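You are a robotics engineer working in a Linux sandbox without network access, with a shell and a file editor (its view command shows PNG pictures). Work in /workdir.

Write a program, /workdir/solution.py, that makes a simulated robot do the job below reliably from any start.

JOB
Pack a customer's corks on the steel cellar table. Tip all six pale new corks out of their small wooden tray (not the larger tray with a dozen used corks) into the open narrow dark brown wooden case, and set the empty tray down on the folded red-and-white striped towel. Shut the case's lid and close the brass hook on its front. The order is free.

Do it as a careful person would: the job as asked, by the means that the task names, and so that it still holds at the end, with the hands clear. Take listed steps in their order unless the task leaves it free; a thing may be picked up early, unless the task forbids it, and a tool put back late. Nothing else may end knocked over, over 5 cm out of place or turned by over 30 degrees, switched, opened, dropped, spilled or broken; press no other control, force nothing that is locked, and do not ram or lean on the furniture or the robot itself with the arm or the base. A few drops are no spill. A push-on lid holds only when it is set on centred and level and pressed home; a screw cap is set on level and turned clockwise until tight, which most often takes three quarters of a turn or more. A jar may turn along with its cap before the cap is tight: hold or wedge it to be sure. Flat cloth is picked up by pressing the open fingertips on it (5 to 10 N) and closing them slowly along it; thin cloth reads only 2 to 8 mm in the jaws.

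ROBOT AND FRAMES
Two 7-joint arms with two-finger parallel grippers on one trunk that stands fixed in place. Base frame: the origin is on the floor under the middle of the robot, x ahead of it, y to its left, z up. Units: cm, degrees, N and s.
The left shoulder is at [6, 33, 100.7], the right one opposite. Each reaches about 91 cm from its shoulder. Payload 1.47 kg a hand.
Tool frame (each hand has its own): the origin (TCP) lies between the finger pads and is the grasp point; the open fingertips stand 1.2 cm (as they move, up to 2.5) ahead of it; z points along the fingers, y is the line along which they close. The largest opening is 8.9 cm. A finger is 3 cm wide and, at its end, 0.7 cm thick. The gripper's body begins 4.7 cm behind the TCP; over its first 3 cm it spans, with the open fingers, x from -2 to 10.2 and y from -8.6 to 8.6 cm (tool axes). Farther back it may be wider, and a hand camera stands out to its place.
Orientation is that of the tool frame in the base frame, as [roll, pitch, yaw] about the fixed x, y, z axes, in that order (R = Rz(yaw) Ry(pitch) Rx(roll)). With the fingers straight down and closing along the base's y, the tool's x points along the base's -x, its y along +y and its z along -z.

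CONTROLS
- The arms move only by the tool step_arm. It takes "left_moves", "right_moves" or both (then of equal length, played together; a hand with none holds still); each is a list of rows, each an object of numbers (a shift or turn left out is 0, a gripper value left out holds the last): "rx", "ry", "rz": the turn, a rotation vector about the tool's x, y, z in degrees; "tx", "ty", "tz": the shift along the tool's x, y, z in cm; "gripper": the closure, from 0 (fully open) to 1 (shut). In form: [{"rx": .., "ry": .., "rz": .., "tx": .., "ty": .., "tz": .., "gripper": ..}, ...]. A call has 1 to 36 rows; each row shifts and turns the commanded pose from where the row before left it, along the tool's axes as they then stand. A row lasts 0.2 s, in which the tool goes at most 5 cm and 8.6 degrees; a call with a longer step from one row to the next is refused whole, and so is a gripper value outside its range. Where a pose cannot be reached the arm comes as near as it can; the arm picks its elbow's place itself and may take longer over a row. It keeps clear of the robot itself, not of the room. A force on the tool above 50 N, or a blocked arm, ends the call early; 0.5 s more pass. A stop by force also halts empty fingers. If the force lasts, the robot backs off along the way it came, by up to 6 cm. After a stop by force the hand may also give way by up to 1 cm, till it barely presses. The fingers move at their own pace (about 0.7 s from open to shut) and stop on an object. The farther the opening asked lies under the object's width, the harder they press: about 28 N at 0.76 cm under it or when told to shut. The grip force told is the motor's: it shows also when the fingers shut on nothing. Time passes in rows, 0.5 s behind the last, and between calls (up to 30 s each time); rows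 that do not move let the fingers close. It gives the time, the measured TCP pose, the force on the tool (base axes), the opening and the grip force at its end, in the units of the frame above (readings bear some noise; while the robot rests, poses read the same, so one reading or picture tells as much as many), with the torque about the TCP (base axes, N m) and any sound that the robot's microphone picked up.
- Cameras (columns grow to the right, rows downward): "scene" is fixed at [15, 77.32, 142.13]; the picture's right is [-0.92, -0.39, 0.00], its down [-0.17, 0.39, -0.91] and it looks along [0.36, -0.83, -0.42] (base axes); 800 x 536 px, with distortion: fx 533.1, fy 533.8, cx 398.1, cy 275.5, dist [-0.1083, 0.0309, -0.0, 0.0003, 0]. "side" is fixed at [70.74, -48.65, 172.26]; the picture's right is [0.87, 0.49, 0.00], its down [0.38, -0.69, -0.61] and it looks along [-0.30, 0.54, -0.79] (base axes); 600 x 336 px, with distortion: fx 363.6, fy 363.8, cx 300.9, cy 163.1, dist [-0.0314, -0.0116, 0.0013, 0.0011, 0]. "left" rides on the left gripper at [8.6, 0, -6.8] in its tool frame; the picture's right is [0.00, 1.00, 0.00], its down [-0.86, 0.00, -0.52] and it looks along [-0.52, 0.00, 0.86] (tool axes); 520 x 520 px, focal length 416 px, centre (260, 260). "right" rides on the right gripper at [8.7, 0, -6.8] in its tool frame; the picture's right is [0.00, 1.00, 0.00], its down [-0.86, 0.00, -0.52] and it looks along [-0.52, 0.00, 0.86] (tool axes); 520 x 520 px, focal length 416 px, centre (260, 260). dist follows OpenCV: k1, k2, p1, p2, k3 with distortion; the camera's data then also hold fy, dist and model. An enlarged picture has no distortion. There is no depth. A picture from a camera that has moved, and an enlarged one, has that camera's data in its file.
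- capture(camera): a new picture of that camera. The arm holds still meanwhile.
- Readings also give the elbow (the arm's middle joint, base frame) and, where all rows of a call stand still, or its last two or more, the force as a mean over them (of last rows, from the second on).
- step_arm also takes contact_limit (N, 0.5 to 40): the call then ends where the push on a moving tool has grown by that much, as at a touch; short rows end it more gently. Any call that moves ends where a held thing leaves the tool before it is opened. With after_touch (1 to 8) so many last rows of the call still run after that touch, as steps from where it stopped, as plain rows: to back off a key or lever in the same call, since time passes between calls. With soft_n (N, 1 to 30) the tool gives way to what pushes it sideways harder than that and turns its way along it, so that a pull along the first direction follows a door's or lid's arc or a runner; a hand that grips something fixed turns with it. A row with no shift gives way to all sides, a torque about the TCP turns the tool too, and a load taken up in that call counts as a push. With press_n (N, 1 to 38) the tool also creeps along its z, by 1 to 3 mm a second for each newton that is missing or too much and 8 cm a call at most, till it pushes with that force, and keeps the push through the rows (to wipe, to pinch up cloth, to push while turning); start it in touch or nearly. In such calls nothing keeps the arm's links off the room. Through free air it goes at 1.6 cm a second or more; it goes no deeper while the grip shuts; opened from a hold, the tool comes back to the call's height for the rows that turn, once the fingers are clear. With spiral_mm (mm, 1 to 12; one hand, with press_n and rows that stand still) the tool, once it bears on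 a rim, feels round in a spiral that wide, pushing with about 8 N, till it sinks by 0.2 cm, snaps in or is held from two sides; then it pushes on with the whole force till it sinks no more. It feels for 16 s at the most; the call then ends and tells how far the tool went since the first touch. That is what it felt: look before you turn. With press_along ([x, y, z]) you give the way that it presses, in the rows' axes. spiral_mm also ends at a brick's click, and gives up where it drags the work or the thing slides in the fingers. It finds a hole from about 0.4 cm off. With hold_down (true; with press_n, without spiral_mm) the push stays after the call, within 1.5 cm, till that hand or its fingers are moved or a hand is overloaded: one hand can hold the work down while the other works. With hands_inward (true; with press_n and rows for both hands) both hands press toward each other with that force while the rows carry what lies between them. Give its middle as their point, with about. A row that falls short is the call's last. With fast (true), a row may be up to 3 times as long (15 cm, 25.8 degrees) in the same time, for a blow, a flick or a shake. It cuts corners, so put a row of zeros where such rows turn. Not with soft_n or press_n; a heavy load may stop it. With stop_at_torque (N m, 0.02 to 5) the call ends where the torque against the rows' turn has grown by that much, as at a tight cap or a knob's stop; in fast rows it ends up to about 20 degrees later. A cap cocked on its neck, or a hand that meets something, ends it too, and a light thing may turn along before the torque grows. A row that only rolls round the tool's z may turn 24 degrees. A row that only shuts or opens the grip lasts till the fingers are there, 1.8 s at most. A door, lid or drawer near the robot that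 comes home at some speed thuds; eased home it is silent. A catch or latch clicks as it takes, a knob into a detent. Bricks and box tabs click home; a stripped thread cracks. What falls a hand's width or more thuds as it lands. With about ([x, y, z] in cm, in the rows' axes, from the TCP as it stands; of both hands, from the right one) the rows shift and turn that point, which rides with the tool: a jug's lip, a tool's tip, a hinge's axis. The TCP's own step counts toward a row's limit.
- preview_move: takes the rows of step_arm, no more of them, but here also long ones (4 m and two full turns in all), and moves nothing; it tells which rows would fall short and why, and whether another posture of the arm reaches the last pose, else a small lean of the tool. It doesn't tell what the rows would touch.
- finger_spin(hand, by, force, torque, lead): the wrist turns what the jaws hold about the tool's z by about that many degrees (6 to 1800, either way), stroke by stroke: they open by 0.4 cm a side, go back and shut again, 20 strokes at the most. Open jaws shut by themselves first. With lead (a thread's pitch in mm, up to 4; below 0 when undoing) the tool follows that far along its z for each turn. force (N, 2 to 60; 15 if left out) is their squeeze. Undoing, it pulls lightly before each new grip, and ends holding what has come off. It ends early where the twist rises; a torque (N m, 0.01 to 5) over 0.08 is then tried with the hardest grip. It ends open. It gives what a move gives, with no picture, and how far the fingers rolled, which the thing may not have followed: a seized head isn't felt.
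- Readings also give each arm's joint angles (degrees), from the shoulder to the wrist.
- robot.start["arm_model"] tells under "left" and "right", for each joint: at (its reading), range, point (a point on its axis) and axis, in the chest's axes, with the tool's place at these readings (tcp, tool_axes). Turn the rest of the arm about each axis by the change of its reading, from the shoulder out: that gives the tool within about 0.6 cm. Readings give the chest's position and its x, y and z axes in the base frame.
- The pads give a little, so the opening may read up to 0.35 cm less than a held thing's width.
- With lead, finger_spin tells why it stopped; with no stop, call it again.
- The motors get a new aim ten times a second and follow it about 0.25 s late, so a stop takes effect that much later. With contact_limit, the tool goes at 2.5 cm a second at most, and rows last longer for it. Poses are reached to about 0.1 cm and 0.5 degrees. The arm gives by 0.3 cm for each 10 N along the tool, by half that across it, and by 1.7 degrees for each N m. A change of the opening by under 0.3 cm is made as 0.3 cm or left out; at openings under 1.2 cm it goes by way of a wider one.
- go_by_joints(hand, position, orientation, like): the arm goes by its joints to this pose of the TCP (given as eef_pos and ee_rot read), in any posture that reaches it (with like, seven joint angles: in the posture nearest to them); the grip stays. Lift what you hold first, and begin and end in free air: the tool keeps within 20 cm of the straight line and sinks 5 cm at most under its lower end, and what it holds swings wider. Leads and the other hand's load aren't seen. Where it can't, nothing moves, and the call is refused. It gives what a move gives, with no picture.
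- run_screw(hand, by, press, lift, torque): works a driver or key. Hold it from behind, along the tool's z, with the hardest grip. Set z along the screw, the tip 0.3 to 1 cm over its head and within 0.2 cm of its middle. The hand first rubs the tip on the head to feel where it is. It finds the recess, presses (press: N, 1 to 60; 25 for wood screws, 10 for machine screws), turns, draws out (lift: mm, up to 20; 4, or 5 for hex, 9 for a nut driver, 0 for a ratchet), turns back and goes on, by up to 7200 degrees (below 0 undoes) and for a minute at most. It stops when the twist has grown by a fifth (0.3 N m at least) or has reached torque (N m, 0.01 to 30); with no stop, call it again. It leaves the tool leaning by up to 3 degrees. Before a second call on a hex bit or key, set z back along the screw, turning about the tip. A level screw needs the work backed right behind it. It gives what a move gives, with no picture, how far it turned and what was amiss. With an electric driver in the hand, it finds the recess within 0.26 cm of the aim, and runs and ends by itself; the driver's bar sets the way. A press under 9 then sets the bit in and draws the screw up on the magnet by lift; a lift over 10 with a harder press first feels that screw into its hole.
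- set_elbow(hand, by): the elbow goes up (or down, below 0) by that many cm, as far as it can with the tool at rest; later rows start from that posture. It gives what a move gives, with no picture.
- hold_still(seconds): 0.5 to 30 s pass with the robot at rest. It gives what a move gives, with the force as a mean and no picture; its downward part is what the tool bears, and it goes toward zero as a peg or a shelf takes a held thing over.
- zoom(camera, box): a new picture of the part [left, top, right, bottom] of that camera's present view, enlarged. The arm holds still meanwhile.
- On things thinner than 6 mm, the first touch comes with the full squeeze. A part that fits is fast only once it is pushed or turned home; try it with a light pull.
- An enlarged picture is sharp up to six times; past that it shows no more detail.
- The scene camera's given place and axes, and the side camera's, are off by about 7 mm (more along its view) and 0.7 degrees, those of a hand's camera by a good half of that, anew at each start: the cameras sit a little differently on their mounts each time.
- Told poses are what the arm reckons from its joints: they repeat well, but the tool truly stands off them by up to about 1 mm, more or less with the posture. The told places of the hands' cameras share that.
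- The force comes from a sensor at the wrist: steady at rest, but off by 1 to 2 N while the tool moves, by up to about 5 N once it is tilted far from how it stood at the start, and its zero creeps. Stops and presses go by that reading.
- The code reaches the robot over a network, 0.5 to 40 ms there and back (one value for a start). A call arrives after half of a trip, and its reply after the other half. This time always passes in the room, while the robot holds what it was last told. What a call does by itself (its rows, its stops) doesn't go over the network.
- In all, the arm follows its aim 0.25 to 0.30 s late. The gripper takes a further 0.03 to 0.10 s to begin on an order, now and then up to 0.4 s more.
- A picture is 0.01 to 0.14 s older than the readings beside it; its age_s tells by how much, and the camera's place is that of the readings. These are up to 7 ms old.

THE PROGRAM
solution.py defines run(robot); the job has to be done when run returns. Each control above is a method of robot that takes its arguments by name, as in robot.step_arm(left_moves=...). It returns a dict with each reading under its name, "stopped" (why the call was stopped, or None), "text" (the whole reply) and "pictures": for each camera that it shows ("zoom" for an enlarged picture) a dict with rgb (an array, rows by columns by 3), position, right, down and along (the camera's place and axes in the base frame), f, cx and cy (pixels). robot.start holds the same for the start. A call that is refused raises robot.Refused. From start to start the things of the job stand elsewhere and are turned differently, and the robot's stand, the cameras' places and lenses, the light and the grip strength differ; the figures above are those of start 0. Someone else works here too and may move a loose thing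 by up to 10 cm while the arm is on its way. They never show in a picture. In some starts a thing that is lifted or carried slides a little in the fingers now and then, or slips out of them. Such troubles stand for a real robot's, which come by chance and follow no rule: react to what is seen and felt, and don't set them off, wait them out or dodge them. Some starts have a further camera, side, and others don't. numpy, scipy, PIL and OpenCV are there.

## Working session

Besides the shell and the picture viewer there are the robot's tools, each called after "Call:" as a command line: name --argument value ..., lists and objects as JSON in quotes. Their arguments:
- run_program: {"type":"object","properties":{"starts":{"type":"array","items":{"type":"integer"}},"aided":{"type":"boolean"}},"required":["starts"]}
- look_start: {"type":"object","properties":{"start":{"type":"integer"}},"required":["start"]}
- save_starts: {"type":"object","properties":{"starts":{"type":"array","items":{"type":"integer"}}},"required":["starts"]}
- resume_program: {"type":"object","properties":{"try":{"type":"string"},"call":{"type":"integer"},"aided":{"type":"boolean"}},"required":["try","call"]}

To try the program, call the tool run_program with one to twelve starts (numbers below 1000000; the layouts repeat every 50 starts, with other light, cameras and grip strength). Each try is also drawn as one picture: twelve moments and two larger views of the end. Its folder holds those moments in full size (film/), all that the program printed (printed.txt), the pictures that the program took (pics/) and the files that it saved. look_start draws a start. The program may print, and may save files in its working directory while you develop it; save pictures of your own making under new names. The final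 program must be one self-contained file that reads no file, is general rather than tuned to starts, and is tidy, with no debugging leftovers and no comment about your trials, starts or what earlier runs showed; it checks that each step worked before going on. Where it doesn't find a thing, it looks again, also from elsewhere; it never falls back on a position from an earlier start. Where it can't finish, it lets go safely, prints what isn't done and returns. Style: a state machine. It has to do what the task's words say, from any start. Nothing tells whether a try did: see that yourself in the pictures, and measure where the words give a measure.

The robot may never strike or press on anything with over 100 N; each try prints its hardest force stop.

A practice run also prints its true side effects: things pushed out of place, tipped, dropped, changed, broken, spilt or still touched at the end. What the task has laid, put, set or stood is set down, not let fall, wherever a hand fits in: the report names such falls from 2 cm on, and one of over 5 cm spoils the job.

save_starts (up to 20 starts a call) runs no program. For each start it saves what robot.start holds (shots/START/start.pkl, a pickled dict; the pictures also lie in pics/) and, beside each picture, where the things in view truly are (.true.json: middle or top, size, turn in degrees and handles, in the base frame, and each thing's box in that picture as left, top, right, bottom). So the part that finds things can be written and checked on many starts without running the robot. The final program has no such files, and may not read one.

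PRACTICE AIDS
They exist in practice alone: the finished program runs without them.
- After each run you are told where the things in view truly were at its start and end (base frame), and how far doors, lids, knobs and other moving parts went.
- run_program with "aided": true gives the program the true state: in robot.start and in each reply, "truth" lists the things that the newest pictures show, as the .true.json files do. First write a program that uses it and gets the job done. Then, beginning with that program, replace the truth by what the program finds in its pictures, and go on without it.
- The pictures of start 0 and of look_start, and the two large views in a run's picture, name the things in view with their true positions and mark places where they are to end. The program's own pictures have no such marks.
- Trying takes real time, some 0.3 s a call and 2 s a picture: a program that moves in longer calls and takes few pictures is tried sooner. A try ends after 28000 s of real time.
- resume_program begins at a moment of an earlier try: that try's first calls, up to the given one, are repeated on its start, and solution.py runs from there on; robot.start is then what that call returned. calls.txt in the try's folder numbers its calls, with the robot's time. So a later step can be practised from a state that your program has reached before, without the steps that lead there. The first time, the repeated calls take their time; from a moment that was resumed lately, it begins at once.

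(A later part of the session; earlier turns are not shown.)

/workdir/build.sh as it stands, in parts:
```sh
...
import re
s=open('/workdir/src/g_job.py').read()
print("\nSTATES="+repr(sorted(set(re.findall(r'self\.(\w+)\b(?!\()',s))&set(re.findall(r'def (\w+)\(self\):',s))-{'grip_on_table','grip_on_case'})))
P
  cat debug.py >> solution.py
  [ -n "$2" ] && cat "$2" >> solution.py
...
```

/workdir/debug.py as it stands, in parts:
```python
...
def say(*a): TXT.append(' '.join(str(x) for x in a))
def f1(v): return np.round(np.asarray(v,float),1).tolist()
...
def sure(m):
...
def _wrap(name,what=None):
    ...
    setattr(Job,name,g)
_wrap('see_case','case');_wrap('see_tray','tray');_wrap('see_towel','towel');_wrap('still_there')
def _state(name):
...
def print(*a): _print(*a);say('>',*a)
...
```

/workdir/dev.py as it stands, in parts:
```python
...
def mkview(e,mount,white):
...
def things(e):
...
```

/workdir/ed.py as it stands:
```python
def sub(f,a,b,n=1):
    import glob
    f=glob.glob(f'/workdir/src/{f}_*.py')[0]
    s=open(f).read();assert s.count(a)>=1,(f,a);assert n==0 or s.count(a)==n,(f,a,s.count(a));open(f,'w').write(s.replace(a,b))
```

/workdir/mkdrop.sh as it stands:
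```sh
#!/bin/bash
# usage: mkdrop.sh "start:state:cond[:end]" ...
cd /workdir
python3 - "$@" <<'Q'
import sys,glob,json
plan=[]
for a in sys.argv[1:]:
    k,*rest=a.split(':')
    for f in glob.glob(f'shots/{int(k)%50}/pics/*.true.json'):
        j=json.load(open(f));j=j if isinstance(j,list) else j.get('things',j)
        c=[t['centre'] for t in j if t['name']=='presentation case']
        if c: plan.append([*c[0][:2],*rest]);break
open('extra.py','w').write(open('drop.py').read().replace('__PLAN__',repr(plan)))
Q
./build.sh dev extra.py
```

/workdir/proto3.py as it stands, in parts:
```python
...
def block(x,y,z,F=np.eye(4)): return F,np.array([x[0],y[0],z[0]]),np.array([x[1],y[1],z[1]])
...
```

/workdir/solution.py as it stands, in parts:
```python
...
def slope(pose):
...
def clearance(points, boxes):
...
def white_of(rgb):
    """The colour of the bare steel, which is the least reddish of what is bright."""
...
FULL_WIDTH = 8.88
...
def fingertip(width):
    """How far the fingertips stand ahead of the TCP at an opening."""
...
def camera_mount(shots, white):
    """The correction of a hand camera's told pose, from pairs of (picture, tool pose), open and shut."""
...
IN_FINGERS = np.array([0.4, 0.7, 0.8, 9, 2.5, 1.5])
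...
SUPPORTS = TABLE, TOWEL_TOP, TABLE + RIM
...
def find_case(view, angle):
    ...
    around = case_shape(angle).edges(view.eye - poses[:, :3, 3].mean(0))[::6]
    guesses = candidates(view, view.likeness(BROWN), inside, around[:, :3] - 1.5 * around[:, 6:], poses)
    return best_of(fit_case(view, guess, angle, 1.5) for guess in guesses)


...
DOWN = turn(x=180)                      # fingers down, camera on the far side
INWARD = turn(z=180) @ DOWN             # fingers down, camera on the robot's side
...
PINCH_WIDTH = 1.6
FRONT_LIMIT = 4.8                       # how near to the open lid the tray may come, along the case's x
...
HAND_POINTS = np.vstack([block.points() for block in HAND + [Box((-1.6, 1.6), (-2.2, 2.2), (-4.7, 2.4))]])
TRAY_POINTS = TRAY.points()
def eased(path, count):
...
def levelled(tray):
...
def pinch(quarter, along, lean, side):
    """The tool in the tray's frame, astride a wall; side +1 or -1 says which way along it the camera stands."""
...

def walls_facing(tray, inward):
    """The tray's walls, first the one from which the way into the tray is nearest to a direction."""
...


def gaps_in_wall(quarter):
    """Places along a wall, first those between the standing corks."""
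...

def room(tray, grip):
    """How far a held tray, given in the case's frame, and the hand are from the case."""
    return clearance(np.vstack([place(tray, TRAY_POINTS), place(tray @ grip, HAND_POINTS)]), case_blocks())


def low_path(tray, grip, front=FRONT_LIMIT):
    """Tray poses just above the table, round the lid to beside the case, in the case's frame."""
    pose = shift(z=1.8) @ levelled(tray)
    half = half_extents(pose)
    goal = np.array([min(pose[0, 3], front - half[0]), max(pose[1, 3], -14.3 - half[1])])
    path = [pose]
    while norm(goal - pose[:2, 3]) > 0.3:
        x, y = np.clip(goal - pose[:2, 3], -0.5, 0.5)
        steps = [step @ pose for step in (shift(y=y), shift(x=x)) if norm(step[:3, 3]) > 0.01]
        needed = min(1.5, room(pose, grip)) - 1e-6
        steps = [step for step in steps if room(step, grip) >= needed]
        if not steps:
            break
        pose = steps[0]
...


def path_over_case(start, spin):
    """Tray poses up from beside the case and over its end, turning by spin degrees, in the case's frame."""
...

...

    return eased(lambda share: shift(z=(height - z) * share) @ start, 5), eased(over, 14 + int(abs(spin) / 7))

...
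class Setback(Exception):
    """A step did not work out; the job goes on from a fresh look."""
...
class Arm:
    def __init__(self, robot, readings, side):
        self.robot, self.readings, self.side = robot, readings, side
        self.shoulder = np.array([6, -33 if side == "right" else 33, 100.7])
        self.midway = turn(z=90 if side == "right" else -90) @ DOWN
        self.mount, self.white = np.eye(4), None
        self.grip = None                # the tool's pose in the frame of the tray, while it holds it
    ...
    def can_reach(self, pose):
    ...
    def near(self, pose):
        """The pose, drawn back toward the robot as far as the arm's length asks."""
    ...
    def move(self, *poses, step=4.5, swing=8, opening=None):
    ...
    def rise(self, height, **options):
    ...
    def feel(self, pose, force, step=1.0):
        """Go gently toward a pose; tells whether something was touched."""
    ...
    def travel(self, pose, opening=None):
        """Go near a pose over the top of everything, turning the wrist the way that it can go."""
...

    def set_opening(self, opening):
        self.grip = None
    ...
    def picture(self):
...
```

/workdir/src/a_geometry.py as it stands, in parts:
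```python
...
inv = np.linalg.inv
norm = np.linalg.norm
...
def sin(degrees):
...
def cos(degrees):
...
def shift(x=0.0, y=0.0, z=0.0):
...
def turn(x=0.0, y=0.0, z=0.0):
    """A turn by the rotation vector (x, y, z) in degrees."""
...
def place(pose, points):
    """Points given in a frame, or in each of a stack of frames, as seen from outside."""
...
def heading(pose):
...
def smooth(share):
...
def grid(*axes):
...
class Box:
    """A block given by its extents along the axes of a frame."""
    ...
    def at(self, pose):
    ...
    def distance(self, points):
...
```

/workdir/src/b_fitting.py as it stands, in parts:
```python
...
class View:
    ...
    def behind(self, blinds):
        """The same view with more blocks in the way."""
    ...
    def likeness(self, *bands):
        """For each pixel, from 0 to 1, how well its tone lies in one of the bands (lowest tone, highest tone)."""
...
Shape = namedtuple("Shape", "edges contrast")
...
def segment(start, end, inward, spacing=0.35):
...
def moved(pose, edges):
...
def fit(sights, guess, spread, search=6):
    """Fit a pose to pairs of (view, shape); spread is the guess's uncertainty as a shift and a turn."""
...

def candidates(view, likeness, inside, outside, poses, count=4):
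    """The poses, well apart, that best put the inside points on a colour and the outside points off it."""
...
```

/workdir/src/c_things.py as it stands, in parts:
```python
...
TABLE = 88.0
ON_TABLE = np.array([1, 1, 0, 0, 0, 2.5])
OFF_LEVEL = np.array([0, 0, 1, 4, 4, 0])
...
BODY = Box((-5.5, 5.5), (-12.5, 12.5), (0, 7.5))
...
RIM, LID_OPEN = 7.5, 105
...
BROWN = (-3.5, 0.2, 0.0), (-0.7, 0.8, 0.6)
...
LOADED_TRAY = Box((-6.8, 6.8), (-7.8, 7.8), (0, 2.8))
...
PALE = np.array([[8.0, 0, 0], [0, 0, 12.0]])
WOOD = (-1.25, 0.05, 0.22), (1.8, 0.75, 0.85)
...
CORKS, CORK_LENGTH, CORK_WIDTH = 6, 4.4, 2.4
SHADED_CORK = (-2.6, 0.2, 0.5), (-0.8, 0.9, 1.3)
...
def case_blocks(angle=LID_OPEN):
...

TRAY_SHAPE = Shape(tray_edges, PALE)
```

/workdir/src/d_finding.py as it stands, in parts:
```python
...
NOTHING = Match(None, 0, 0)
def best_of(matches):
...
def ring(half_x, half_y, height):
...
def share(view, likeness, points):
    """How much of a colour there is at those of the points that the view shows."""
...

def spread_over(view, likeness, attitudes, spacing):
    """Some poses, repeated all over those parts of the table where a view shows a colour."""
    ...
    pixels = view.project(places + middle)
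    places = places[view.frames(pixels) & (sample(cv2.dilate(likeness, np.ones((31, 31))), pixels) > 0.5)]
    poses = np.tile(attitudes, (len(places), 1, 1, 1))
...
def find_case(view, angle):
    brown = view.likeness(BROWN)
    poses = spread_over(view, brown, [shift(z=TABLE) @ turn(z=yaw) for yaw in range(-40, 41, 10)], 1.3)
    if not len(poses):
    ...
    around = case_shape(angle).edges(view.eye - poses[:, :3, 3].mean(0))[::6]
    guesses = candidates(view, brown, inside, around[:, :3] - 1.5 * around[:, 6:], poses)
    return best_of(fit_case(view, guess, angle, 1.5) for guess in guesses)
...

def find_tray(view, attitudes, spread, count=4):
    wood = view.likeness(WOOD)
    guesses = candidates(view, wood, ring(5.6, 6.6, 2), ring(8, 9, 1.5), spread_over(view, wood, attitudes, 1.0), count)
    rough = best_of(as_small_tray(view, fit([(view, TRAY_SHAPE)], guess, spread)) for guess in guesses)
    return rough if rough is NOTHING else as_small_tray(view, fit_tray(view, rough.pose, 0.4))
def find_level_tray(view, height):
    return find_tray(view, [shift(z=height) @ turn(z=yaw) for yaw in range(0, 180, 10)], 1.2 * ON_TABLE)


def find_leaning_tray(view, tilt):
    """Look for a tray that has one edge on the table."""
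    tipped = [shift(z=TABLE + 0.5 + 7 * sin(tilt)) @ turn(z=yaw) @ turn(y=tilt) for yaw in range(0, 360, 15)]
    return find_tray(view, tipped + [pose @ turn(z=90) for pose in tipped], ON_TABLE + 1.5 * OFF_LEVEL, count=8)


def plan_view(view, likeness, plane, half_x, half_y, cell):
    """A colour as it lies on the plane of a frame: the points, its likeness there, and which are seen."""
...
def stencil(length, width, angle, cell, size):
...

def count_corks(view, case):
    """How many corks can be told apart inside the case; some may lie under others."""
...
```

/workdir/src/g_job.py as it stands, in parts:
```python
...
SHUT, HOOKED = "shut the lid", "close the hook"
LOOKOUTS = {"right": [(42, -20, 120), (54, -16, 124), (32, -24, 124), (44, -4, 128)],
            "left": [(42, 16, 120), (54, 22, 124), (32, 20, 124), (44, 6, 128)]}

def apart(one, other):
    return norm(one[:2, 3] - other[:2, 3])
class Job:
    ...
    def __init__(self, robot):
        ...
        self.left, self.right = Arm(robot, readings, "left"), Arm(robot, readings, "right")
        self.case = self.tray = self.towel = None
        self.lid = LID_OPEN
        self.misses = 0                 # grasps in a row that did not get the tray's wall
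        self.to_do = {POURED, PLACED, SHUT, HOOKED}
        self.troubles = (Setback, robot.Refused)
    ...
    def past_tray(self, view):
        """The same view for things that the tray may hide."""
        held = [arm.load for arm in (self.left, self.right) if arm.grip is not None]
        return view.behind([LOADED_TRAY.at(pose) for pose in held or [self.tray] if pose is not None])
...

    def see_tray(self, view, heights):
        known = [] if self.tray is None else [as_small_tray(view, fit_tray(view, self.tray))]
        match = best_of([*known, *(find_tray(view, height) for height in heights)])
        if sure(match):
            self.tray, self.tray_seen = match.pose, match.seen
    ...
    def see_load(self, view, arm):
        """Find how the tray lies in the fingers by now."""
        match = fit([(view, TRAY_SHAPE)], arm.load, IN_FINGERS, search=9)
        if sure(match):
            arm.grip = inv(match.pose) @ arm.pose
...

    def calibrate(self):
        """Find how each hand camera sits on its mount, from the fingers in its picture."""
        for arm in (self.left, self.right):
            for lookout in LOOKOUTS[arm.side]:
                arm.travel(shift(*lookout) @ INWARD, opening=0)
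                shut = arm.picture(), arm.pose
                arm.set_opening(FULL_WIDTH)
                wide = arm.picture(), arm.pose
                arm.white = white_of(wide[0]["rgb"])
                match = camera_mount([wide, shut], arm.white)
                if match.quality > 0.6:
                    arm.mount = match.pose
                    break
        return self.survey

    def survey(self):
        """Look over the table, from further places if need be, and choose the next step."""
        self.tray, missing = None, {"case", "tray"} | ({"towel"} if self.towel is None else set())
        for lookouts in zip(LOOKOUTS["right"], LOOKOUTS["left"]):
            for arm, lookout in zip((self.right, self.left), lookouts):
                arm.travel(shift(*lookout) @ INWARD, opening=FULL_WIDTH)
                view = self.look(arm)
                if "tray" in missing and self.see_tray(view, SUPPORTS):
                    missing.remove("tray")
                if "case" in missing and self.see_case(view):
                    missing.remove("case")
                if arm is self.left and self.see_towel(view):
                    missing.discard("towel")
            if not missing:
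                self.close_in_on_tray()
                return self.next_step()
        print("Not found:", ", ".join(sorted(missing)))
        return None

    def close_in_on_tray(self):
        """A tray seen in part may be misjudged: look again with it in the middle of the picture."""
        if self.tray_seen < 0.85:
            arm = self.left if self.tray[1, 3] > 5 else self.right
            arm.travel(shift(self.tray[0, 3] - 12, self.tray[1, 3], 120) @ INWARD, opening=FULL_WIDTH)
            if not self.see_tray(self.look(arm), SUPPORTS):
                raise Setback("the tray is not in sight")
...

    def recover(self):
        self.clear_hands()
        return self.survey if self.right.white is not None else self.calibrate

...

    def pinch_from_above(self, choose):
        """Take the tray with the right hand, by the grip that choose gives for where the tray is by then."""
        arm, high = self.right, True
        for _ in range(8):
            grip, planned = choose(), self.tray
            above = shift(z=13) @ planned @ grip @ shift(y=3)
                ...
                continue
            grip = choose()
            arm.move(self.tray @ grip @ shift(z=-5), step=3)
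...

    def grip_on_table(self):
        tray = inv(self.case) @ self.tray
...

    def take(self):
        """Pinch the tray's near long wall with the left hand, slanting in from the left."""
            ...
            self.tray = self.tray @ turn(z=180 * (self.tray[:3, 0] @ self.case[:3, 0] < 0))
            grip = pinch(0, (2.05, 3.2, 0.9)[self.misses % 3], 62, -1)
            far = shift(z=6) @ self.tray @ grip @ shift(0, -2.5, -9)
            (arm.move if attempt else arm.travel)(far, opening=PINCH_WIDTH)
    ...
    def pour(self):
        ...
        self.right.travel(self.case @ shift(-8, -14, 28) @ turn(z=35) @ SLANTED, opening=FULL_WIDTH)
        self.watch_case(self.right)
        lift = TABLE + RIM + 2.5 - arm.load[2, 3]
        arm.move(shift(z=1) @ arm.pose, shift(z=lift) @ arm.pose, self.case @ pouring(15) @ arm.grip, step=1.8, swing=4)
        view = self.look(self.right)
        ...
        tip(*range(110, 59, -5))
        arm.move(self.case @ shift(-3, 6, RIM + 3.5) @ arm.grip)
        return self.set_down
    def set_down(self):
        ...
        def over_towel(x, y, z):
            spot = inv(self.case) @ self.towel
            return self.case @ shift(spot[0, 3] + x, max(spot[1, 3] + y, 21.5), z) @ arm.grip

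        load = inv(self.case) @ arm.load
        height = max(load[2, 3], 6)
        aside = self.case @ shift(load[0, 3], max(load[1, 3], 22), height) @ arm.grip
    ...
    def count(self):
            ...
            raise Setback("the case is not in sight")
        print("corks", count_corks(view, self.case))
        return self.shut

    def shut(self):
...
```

```bash
cd /workdir && python3 - <<'P'
from ed import sub
sub('d','''def find_tray(view, attitudes, spread, count=4):
    wood = view.likeness(WOOD)
    guesses = candidates(view, wood, ring(5.6, 6.6, 2), ring(8, 9, 1.5), spread_over(view, wood, attitudes, 1.0), count)
''','''def find_tray(view, poses, spread, count):
    guesses = candidates(view, view.likeness(WOOD), ring(5.6, 6.6, 2), ring(8, 9, 1.5), poses, count)
''')
sub('d','''    return find_tray(view, [shift(z=height) @ turn(z=yaw) for yaw in range(0, 180, 10)], 1.2 * ON_TABLE)


def find_leaning_tray(view, tilt):
    """Look for a tray that has one edge on the table."""
    tipped = [shift(z=TABLE + 0.5 + 7 * sin(tilt)) @ turn(z=yaw) @ turn(y=tilt) for yaw in range(0, 360, 15)]
    return find_tray(view, tipped + [pose @ turn(z=90) for pose in tipped], ON_TABLE + 1.5 * OFF_LEVEL, count=8)
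''','''    poses = spread_over(view, WOOD, [shift(z=height) @ turn(z=yaw) for yaw in range(0, 180, 10)], 1.0)
    return find_tray(view, poses, 1.2 * ON_TABLE, count=4)


def find_leaning_tray(view, case):
    """Look for a tray that has one edge down and leans on the case."""
    attitudes = [shift(z=TABLE + 0.5 + 7 * sin(tilt)) @ turn(z=yaw) @ turn(y=tilt) @ turn(z=edge)
                 for yaw, tilt, edge in grid(range(0, 360, 15), (28, 48), (0, 90))]
    poses = spread_over(view, WOOD, attitudes, 1.0)
    return find_tray(view, poses[BODY.at(case).distance(poses[:, :3, 3]) < 9], ON_TABLE + 1.5 * OFF_LEVEL, count=12)
''')
sub('d','def spread_over(view, likeness, attitudes','def spread_over(view, colour, attitudes')
sub('d','cv2.dilate(likeness, np.ones((31, 31)))','cv2.dilate(view.likeness(colour), np.ones((31, 31)))')
sub('d','''    brown = view.likeness(BROWN)
    poses = spread_over(view, brown,''','''    poses = spread_over(view, BROWN,''')
sub('d','candidates(view, brown, inside','candidates(view, view.likeness(BROWN), inside')
sub('b','inside, outside, poses, count=4)','inside, outside, poses, count)')
sub('d','around[:, 6:], poses)','around[:, 6:], poses, count=4)')
s=open('src/d_finding.py').read()
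i=s.index('def count_corks')
s=s[:i]+'''def corks_in_plan(points, cork, seen, cell):
    """Poses of the corks, lying or standing, that best cover the cork-coloured parts of a plan."""
    size = int(3 / cell)
    attitudes = [turn(z=angle) for angle in range(0, 180, 15)] + [turn(y=90)]
    stencils = [stencil(CORK_LENGTH, CORK_WIDTH, angle, cell, size) for angle in range(0, 180, 15)]
    stencils.append(stencil(CORK_WIDTH, CORK_WIDTH, 0, cell, size))

    def best_spot(others):
        taken = np.zeros(np.add(cork.shape, 2 * size), np.float32)
        for kind, row, column in others:
            taken[row:row + 2 * size + 1, column:column + 2 * size + 1] += cv2.dilate(stencils[kind], np.ones((3, 3)))
        evidence = cork * (taken[size:-size, size:-size] < 0.5) - (seen - cork) - 0.02
        gains = np.array([correlate(evidence, kernel) for kernel in stencils]) * cell ** 2
        return np.unravel_index(gains.argmax(), gains.shape), gains.max()

    spots = []
    while len(spots) < CORKS:
        spot, gain = best_spot(spots)
        if gain < 2:
            break
        spots.append(spot)
        for index in range(len(spots)):
            spots[index] = best_spot(spots[:index] + spots[index + 1:])[0]
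    return [shift(*points[row, column]) @ attitudes[kind] for kind, row, column in spots]


def count_corks(view, case):
    """How many corks can be told apart inside the case; some may lie under others."""
    walls = [Box((-5.5, -4.8), (-12.5, 12.5), (0, RIM)), Box((-5.5, 5.5), (11.8, 12.5), (0, RIM)),
             Box((-5.5, 5.5), (-12.5, -11.8), (0, RIM))]
    view = view.behind([wall.at(case) for wall in walls])
    plan = plan_view(view, view.likeness(WOOD, SHADED_CORK), case @ shift(z=2.2), 5.2, 12.2, 0.2)
    return len(corks_in_plan(*plan, 0.2))


def fit_cork(view, guess):
    """Fit a cork that lies or stands on the table near a guess, and mark it down unless it is pale."""
    x, y = guess[:2, 3]
    lying = shift(x, y, TABLE + CORK_WIDTH / 2) @ turn(z=heading(guess))
    standing = shift(x, y, TABLE + CORK_LENGTH / 2) @ turn(y=90)
    match = best_of([fit([(view, CORK_SHAPE)], lying, (0.5, 0.5, 0, 0, 0, 15)),
                     fit([(view, CORK_SHAPE)], standing, (0, 0.8, 0.8, 0, 0, 0))])
    if match is NOTHING:
        return match
    body = place(match.pose, grid(np.linspace(-2, 2, 9), *[np.linspace(-0.7, 0.7, 4)] * 2))
    return match._replace(quality=match.quality * smooth(share(view, view.likeness(WOOD), body) / 0.9))


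def find_strays(view, case):
    """Matches of the new corks that lie on the table round the case."""
    view = view.behind([block.at(case) for block in case_blocks()])
    points, cork, seen = plan_view(view, view.likeness(WOOD), case @ shift(-6, 0, CORK_WIDTH / 2), 24, 45, 0.3)
    _, labels, sizes, _ = cv2.connectedComponentsWithStats(np.uint8(cork > 0.5))
    cork *= sizes[labels, cv2.CC_STAT_AREA] * 0.3 ** 2 < 70
    return [fit_cork(view, guess) for guess in corks_in_plan(points, cork, seen, 0.3)]
'''
open('src/d_finding.py','w').write(s)
sub('c','''TRAY_SHAPE = Shape(tray_edges, PALE)
''','''def cork_edges(eye):
    """The silhouette of a cork whose length lies along x."""
    radius, half = CORK_WIDTH / 2, CORK_LENGTH / 2
    toward = np.degrees(np.arctan2(eye[2], eye[1]))
    edges = [moved(turn(x=toward + side), segment((0.3 - half, radius, 0), (half - 0.3, radius, 0), -Y))
             for side in (-88, 88)]
    for end, angle in grid((-1, 1), range(0, 360, 20)):
        outward = np.array([0, cos(angle), sin(angle)])
        point = end * half * X + radius * outward
        if (eye - point) @ outward * (eye - point)[0] * end < 0:
            edges.append(np.r_[point, np.cross(X, outward), -point])
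    return np.vstack(edges)


TRAY_SHAPE, CORK_SHAPE = Shape(tray_edges, PALE), Shape(cork_edges, PALE)
''')
P
cat > t19.py <<'P'
from dev import *
from multiprocessing import Pool
def one(run):
    d=lg.load(run);out=[]
    for i,e in enumerate(d['log']):
        if e['tag'] not in('survey','count','set_down') or e['grips'][0] is not None: continue
        t=things(e);case=t.get('case',e['case'])
        if case is None: continue
        v=mkview(e,e['mount'],e['white'])
        if 'tray' in t and t['tilt']<5: v=v.behind([LOADED_TRAY.at(t['tray'])])
        for m in find_strays(v,case):
            if m.pose is None: continue
            c=t['corks'];dd=norm(c[:,:3]-m.pose[:3,3],axis=1).min() if len(c) else 99
            out.append((run,i,e['tag'],round(float(m.quality),2),round(m.seen,2),round(float(dd),1),np.round(place(inv(case),m.pose[:3,3]),1).tolist()))
    return out
if __name__=='__main__':
    cv2.setNumThreads(1)
    R=sum(Pool(os.cpu_count()).map(one,[os.path.basename(r) for r in sorted(glob.glob('runs/01[456]_*'))]),[])
    pickle.dump(R,open('t19.pkl','wb'))
    print('true',[(r[3],r[5]) for r in R if r[5]<1.5][:60])
    F=sorted([r for r in R if r[5]>=1.5],key=lambda r:-r[3]);print(len(F));[print(r) for r in F[:14]]
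P
nproc; time OMP_NUM_THREADS=1 python3 t19.py
```

```text
2
true [(0.69, 1.2), (0.49, 0.3), (0.54, 0.2), (0.63, 0.2), (0.5, 0.1), (0.64, 0.2), (0.51, 0.2), (0.5, 0.3), (0.72, 0.1), (0.57, 0.1), (0.48, 0.3), (0.51, 0.2), (0.57, 0.2), (0.47, 0.3), (0.63, 0.2), (0.52, 0.3), (0.68, 0.2), (0.62, 0.2), (0.45, 0.3), (0.68, 0.2), (0.55, 0.1), (0.47, 0.3), (0.54, 0.2), (0.46, 0.4), (0.57, 0.2), (0.61, 0.2), (0.51, 0.2), (0.62, 0.2), (0.69, 0.2), (0.49, 0.1), (0.58, 0.1), (0.65, 0.2), (0.46, 0.3), (0.5, 0.3), (0.51, 0.5), (0.59, 0.2), (0.59, 0.2), (0.51, 0.2), (0.62, 0.2), (0.67, 0.1), (0.45, 0.2), (0.74, 0.2), (0.57, 0.1), (0.44, 0.2), (0.46, 0.2), (0.51, 0.5), (0.57, 0.2), (0.61, 0.2), (0.5, 0.2), (0.58, 0.2), (0.6, 0.2), (0.52, 0.1), (0.74, 0.2), (0.57, 0.1), (0.5, 0.2), (0.49, 0.2), (0.48, 1.3), (0.47, 0.5), (0.59, 0.2), (0.59, 0.2)]
464
('016_start10', 5, 'survey', 0.84, 0.34, 62.7, [-14.8, 42.6, 2.2])
('016_start11', 10, 'survey', 0.73, 0.45, 59.2, [-3.2, 42.3, 2.2])
('016_start10', 10, 'survey', 0.72, 0.42, 60.5, [-15.2, 42.1, 2.2])
('014_start1', 5, 'survey', 0.68, 0.39, 67.5, [-5.2, 42.1, 2.2])
('016_start11', 5, 'survey', 0.68, 0.42, 61.4, [-3.3, 42.2, 2.2])
('015_start26', 5, 'survey', 0.67, 0.42, 61.5, [-19.1, 42.5, 2.2])
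('015_start6', 5, 'survey', 0.67, 0.42, 60.7, [-5.0, 42.4, 2.2])
('014_start2', 5, 'survey', 0.65, 0.39, 65.4, [-6.0, 42.5, 2.2])
('016_start12', 21, 'survey', 0.63, 0.82, 67.2, [-24.7, 40.6, 1.2])
('016_start12', 42, 'survey', 0.61, 0.82, 67.1, [-24.7, 40.5, 1.2])
('014_start5', 5, 'survey', 0.6, 0.58, 60.5, [-8.8, 41.9, 2.2])
('016_start12', 28, 'survey', 0.59, 0.82, 67.3, [-24.7, 40.7, 1.2])
('016_start12', 42, 'survey', 0.59, 1.0, 38.7, [-26.0, 10.4, 1.2])
('016_start12', 28, 'survey', 0.58, 1.0, 38.7, [-26.0, 10.4, 1.2])
real	2m46.990s
user	4m43.275s
sys	0m2.545s
```

```bash
cd /workdir && python3 - <<'P'
from ed import sub
sub('d','''    return match._replace(quality=match.quality * smooth(share(view, view.likeness(WOOD), body) / 0.9))
''','''    around = place(shift(*match.pose[:2, 3], TABLE), ring(4, 4, 0.5))
    pale, on_steel = share(view, view.likeness(WOOD), body), share(view, view.likeness(STEEL), around)
    return match._replace(quality=match.quality * smooth(pale / 0.9) * smooth(on_steel / 0.4) * smooth(match.seen / 0.9))
''')
sub('d','and mark it down unless it is pale.','marked down unless it is pale and has steel round it.')
sub('d','shift(-6, 0, CORK_WIDTH / 2), 24, 45, 0.3','shift(-4, -4, CORK_WIDTH / 2), 21, 39, 0.3')
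sub('c','TABLE = 88.0\n','TABLE = 88.0\nSTEEL = (-1.5, -0.12, -0.15), (2.0, 0.17, 0.2)\n')
P
sed -i "s/'runs\/01\[456\]_\*'/'runs\/01[56]_*'/" t19.py; time OMP_NUM_THREADS=1 python3 t19.py
```

```text
true [(0.31, 1.1), (0.52, 0.4), (0.54, 0.2), (0.62, 0.2), (0.57, 0.1), (0.49, 0.1), (0.54, 0.2), (0.69, 0.2), (0.75, 0.1), (0.57, 0.1), (0.5, 0.3), (0.44, 0.3), (0.46, 0.3), (0.57, 0.2), (0.62, 0.2), (0.53, 0.3), (0.62, 0.2), (0.66, 0.2), (0.68, 0.2), (0.55, 0.1), (0.48, 0.3), (0.52, 0.2), (0.57, 0.3), (0.47, 0.5), (0.58, 0.2), (0.6, 0.2), (0.51, 0.2), (0.64, 0.2), (0.67, 0.2), (0.66, 0.2), (0.58, 0.1), (0.5, 0.3), (0.45, 0.3), (0.46, 0.4), (0.59, 0.2), (0.59, 0.2), (0.52, 0.1), (0.59, 0.2), (0.62, 0.2), (0.57, 0.2), (0.73, 0.2), (0.56, 0.1), (0.46, 0.5), (0.45, 0.3), (0.46, 0.2), (0.51, 0.5), (0.56, 0.2), (0.61, 0.2), (0.54, 0.2), (0.64, 0.2), (0.56, 0.2), (0.39, 0.5), (0.73, 0.2), (0.62, 0.1), (0.62, 0.2), (0.49, 0.3), (0.49, 0.3), (0.3, 0.6), (0.5, 0.4), (0.58, 0.2)]
166
('016_start27', 26, 'survey', 0.57, 1.0, 17.7, [-16.1, 16.9, 1.2])
('016_start27', 19, 'survey', 0.56, 1.0, 17.8, [-16.1, 17.0, 1.2])
('016_start20', 33, 'survey', 0.54, 1.0, 22.5, [-17.7, 11.1, 1.2])
('016_start20', 40, 'survey', 0.54, 1.0, 22.6, [-17.8, 11.0, 1.2])
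('016_start20', 47, 'survey', 0.54, 1.0, 22.6, [-17.8, 11.1, 1.2])
('016_start12', 31, 'survey', 0.53, 0.87, 58.8, [-19.8, 32.9, 2.2])
('016_start20', 26, 'survey', 0.53, 1.0, 22.5, [-17.7, 11.1, 1.2])
('016_start20', 54, 'survey', 0.53, 1.0, 22.6, [-17.8, 11.1, 1.2])
('016_start27', 33, 'survey', 0.53, 1.0, 17.7, [-16.0, 17.0, 1.2])
('016_start20', 19, 'survey', 0.52, 1.0, 22.5, [-17.7, 11.1, 1.2])
('016_start20', 25, 'survey', 0.51, 1.0, 43.7, [-17.9, -37.9, 1.2])
('016_start12', 10, 'survey', 0.5, 0.87, 58.8, [-19.8, 32.9, 2.2])
('016_start27', 25, 'survey', 0.5, 1.0, 35.8, [-16.5, -31.1, 1.2])
('016_start27', 32, 'survey', 0.5, 1.0, 35.9, [-16.7, -31.1, 1.2])
real	1m11.592s
user	2m6.882s
sys	0m1.965s
```

```bash
cd /workdir && cp -r src src_016 && python3 - <<'P'
from ed import sub
sub('e','''def room(tray, grip):
    """How far a held tray, given in the case's frame, and the hand are from the case."""
    return clearance(np.vstack([place(tray, TRAY_POINTS), place(tray @ grip, HAND_POINTS)]), case_blocks())
''','''def room(tray, grip):
    """How far a held tray, given in the case's frame, and the hand are from the case."""
    return clearance(np.vstack([place(tray, TRAY_POINTS), place(tray @ grip, HAND_POINTS)]), case_blocks())


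def free_way(tool, margin):
    """Whether the hand can come to a pose in the case's frame, clear of the case and the table."""
    points = np.vstack([place(tool @ shift(z=-back), HAND_POINTS) for back in (0, 4, 8)])
    return clearance(points, case_blocks()) > margin and points[:, 2].min() > 0.1


def cork_grips(cork):
    """Pairs of tool pose and opening for a cork on the table, the best first."""
    for lean, spin in grid((0, 30), (0, 180, 90, 270)):
        tips = shift(*cork[:2, 3], TABLE + 0.3 + 1.6 * sin(lean)) @ turn(z=heading(cork) + spin)
        opening = 2.2 + (CORK_LENGTH if spin % 180 else CORK_WIDTH)
        yield tips @ turn(y=-lean) @ DOWN @ shift(z=-fingertip(CORK_WIDTH)), opening
''')
sub('e','''    pose = shift(z=1.8) @ levelled(tray)
    half''','''    pose = tray
    half''')
sub('f','''        self.shoulder = np.array([6, -33 if side == "right" else 33, 100.7])
        self.midway = turn(z=90 if side == "right" else -90) @ DOWN
''','''        self.sign = 1 if side == "left" else -1
        self.shoulder = np.array([6, 33 * self.sign, 100.7])
        self.midway = turn(z=-90 * self.sign) @ DOWN
''')
sub('f','''    def set_opening(self, opening):''','''    def look_out(self, x, y, z, opening=FULL_WIDTH):
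        """Go to a place on this arm's own side, from where its camera overlooks the table."""
        self.travel(shift(x, y * self.sign, z) @ turn(x=-10 * self.sign) @ INWARD, opening)

    def set_opening(self, opening):''')
s=open('src/g_job.py').read()
a=s.index('LOOKOUTS = ');b=s.index('def apart')
s=s[:a]+'LOOKOUTS = (42, 24, 120), (54, 30, 124), (32, 24, 124), (46, 34, 132)\n\n\n'+s[b:]
a=s.index('    def calibrate');b=s.index('    def recover')
s=s[:a]+'''    def calibrate(self):
        """Find how each hand camera sits on its mount, from the fingers in its picture."""
        for arm in self.arms:
            for lookout in LOOKOUTS:
                arm.look_out(*lookout, opening=0)
                shut = arm.picture(), arm.pose
                arm.set_opening(FULL_WIDTH)
                wide = arm.picture(), arm.pose
                arm.white = white_of(wide[0]["rgb"])
                match = camera_mount([wide, shut], arm.white)
                if match.quality > 0.6:
                    arm.mount = match.pose
                    break
        return self.survey

    def survey(self):
        """Look over the table, from further places if need be, and choose the next step."""
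        missing = {"case"}
        if PLACED in self.to_do:
            self.tray = None
            missing |= {"tray"} if self.towel is not None else {"tray", "towel"}
        for lookout in LOOKOUTS:
            for arm in self.arms:
                arm.look_out(*lookout)
            for view in map(self.look, self.arms):
                for name, see in (("tray", self.see_tray), ("case", self.see_case), ("towel", self.see_towel)):
                    if name in missing and see(view):
                        missing.remove(name)
            if not missing:
                return self.next_step()
        print("Not found:", ", ".join(sorted(missing)))
        return None

    def close_in_on_tray(self):
        """A tray seen in part may be misjudged: look again with it in the middle of the picture."""
        x, y = self.tray[:2, 3]
        arm = self.left if y > 0 else self.right
        arm.look_out(x - 12, abs(y) + 7, 120)
        if not self.see_tray(self.look(arm)):
            raise Setback("the tray is not in sight")
        arm.look_out(*LOOKOUTS[0])

    def next_step(self):
        if PLACED not in self.to_do:
            return self.count if SHUT in self.to_do else self.hook
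        if self.tray_seen < 0.85:
            self.close_in_on_tray()
        tray = inv(self.case) @ self.tray
        if tray[1, 3] > 12:
            return self.take
        return self.steady if tray[2, 3] > RIM - 1 and abs(tray[0, 0]) > cos(20) else self.pick

'''+s[b:]
open('src/g_job.py','w').write(s)
sub('g','''        self.case = self.tray = self.towel = None
''','''        self.arms = self.right, self.left
        self.case = self.tray = self.towel = None
        self.tray_seen = 0              # the share of the tray's outline that its last picture showed
''')
sub('g','''        self.to_do = {''','''        self.upset = False              # whether anything has gone wrong
        self.to_do = {''')
sub('g','for arm in (self.left, self.right)','for arm in self.arms',0)
sub('g','''    def see_tray(self, view, heights):''','''    def see_tray(self, view, heights=SUPPORTS):''')
sub('g','''*(find_tray(view, height) for height in heights)])
''','''*(find_level_tray(view, height) for height in heights)])
        if match.quality < 0.62 and self.upset and self.case is not None:
            match = best_of([match, find_leaning_tray(view, self.case)])
''')
sub('g','''        match = fit([(view, TRAY_SHAPE)], arm.load, IN_FINGERS, search=9)
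''','''        spread = IN_FINGERS[[1, 0, 2, 4, 3, 5]] if on_short_wall(arm.grip) else IN_FINGERS
        match = fit([(view, TRAY_SHAPE)], arm.load, spread, search=9)
''')
sub('e','''def walls_facing''','''def on_short_wall(grip):
    return abs(grip[1, 1]) > 0.7


def walls_facing''')
sub('g','''    def recover(self):
''','''    def recover(self):
        self.upset = True
''')
sub('g','return self.survey if self.right.white is not None else self.calibrate','return self.calibrate if self.left.white is None else self.survey')
s=open('src/g_job.py').read()
a=s.index('    def grip_on_table');b=s.index('    def take')
s=s[:a]+'''    def free_grip(self, arm, grips):
        """The first of some grips on the tray for which the arm has room and reach."""
        tray = inv(self.case) @ self.tray
        margin = 1 if tray[2, 3] < 1 else 0.4
        for grip in grips:
            if free_way(tray @ grip, margin) and arm.can_reach(self.tray @ grip @ shift(z=-5)):
                return grip
        raise Setback("the hand cannot get at the tray")

    def pinches(self, inward, leans):
        """The right hand's grips on one of the tray's walls; after a miss, other places come first."""
        wall = walls_facing(inv(self.case) @ self.tray, inward)[0]
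        return [pinch(wall, along, lean, 1) for lean in leans for along in np.roll(gaps_in_wall(wall), -self.misses)]

    def pick(self):
        """Pinch the tray's near wall with the right hand while the left one looks at the case."""
        aside = max(13, (inv(self.case) @ self.tray)[1, 3] + 28)
        self.left.travel(self.case @ shift(-14, aside, 32) @ INWARD, opening=FULL_WIDTH)
        leans = (0, 15, 30) if slope(self.tray) < 15 else (0,)
        self.pinch_from_above(lambda: self.pinches(X, leans) + self.pinches(Y, (0, -20, -40)))
        self.watch_case(self.left)
        return self.carry

    def carry(self):
        """Bring the tray low to the case, then up, and rest it on the rim, where the left hand can get at it."""
        arm = self.right
        cramped = arm.grip[2, 0] > sin(5)
        arm.rise(1.8 if slope(arm.load) < 15 else TABLE + RIM + 3 - arm.load[2, 3], step=1.5)
        self.see_load(self.look(arm), arm)
        grip = arm.grip
        low = low_path(levelled(inv(self.case) @ arm.load), grip, FRONT_LIMIT + 3 * cramped)
        if cramped:
            arm.move(*(self.case @ pose @ grip for pose in low))
            self.let_go(arm)
            arm.move(arm.pose @ shift(z=-5), step=2)
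            return self.pick
        spin = 90 * on_short_wall(grip) - heading(low[-1] @ grip @ turn(z=90))
        path = low + path_over_case(low[-1], spin)
        arm.move(*(arm.near(self.case @ pose @ grip) for pose in path), swing=6)
        planned = self.case
        self.watch_case(self.left)
        if apart(self.case, planned) > 0.6:
            arm.move(arm.near(self.case @ path[-1] @ grip), step=2)
        arm.feel(shift(z=-3.6) @ arm.pose, force=4, step=0.5)
        self.tray = shift(z=TABLE + RIM - arm.load[2, 3]) @ arm.load
        if on_short_wall(grip) and arm.load[2, 3] < TABLE + RIM + 0.3:
            return self.take
        arm.set_opening(PINCH_WIDTH)
        arm.rise(6, step=2)
        return self.steady

    def steady(self):
        """Hold the tray on the rim by its right wall."""
        self.pinch_from_above(lambda: self.pinches(Y, (0, -12, -24)))
        return self.take

'''+s[b:]
open('src/g_job.py','w').write(s)
sub('e','''/ 7))
''','''/ 7))
''')
sub('e','@ start, 5), eased(over,','@ start, 5) + eased(over,')
sub('g','''    def pinch_from_above(self, choose):
        """Take the tray with the right hand, by the grip that choose gives for where the tray is by then."""''','''    def pinch_from_above(self, grips):
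        """Take the tray with the right hand; grips() lists the ways to do so for where the tray is by then."""''')
sub('g','grip, planned = choose(), self.tray','grip, planned = self.free_grip(arm, grips()), self.tray')
sub('g','grip = choose()','grip = self.free_grip(arm, grips())')
sub('g','''            grip = pinch(0, (2.05, 3.2, 0.9)[self.misses % 3], 62, -1)
''','''            along = (2.05, 3.2, 0.9, -2.05)[self.misses % 4]
            grip = self.free_grip(arm, [pinch(0, along, lean, -1) for lean in (62, 35, 10)])
''')
sub('g','''        self.watch_case(self.right)
        lift = TABLE + RIM + 2.5 - arm.load[2, 3]
        arm.move(shift(z=1) @ arm.pose, shift(z=lift) @ arm.pose, self.case''','''        arm.rise(1.2, step=0.6)
        self.see_load(self.look(arm), arm)
        self.watch_case(self.right)
        arm.move(shift(z=TABLE + RIM + 2.5 - arm.load[2, 3]) @ arm.pose, self.case''')
sub('g','''            spot = inv(self.case) @ self.towel
            return self.case @ shift(spot[0, 3] + x, max(spot[1, 3] + y, 21.5), z) @ arm.grip
''','''            spot = shift(*(inv(self.case) @ self.towel)[:2, 3]) @ shift(x, y, z)
            while room(spot, arm.grip) < 1.4:
                spot = shift(y=0.2) @ spot
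            return self.case @ spot @ arm.grip
''')
sub('g','height = max(load[2, 3], 6)','height = max(load[2, 3] + 1, 7)')
sub('g','shift(-3, 6, RIM + 3.5)','shift(-3, 6, RIM + 2.5)')
sub('g','''        print("corks", count_corks(view, self.case))
        return self.shut
''','''        self.corks = count_corks(view, self.case)
        return self.gather if self.corks < CORKS or self.upset else self.shut

    def gather(self):
        """Look for corks that went astray on the table, and put them in the case."""
        for lookout in LOOKOUTS[:2]:
            for arm in self.arms:
                arm.look_out(*lookout)
            for arm in self.arms:
                view = self.past_tray(self.look(arm))
                for stray in filter(sure, find_strays(view, self.case)):
                    self.fetch_cork(stray.pose)
                    arm.look_out(*lookout)
        return self.shut

    def fetch_cork(self, cork):
        side = 1 if (inv(self.case) @ cork)[1, 3] > 4 else -1
        arm = self.left if side > 0 else self.right
        arm.travel(shift(*cork[:2, 3], TABLE + 19) @ INWARD, opening=FULL_WIDTH)
        match = fit_cork(self.look(arm), cork)
        grips = [(tool, opening) for tool, opening in (cork_grips(match.pose) if sure(match) else [])
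                 if side * tool[1, 0] < 0.3 and free_way(inv(self.case) @ tool, 0.5) and arm.can_reach(tool)]
        for tool, opening in grips[:1]:
            arm.travel(shift(z=16) @ tool, opening=opening)
            arm.feel(tool, force=4, step=2)
            arm.set_opening(0)
            if abs(arm.width - (opening - 2.3)) < 0.6:
                arm.travel(self.case @ shift(-1.5, 7 * side, RIM + 5) @ INWARD)
                arm.feel(shift(z=-9) @ arm.pose, force=3)
            arm.set_opening(opening)
        arm.look_out(*LOOKOUTS[0])
''')
s=open('debug.py').read()
open('debug.py','w').write(s.replace("_wrap('see_case','case')","_cc=count_corks\ndef count_corks(*a):\n    n=_cc(*a);TXT[-1]+=f' corks {n}';return n\n_fc=Job.fetch_cork\ndef fetch_cork(self,c):\n    say('  !! fetch',f1(place(inv(self.case),c[:3,3])));return _fc(self,c)\nJob.fetch_cork=fetch_cork\n_wrap('see_case','case')"))
P
./mkdrop.sh "10:carry:z>5.5" "11:carry:z>10" "12:carry:y>-14" "27:set_down:y>13" "13:none:0" "25:carry:y>-9";grep -n "^STATES" solution.py
```

```text
1321:STATES=['calibrate', 'carry', 'count', 'gather', 'hook', 'pick', 'pour', 'recover', 'set_down', 'shut', 'steady', 'survey', 'take']
```

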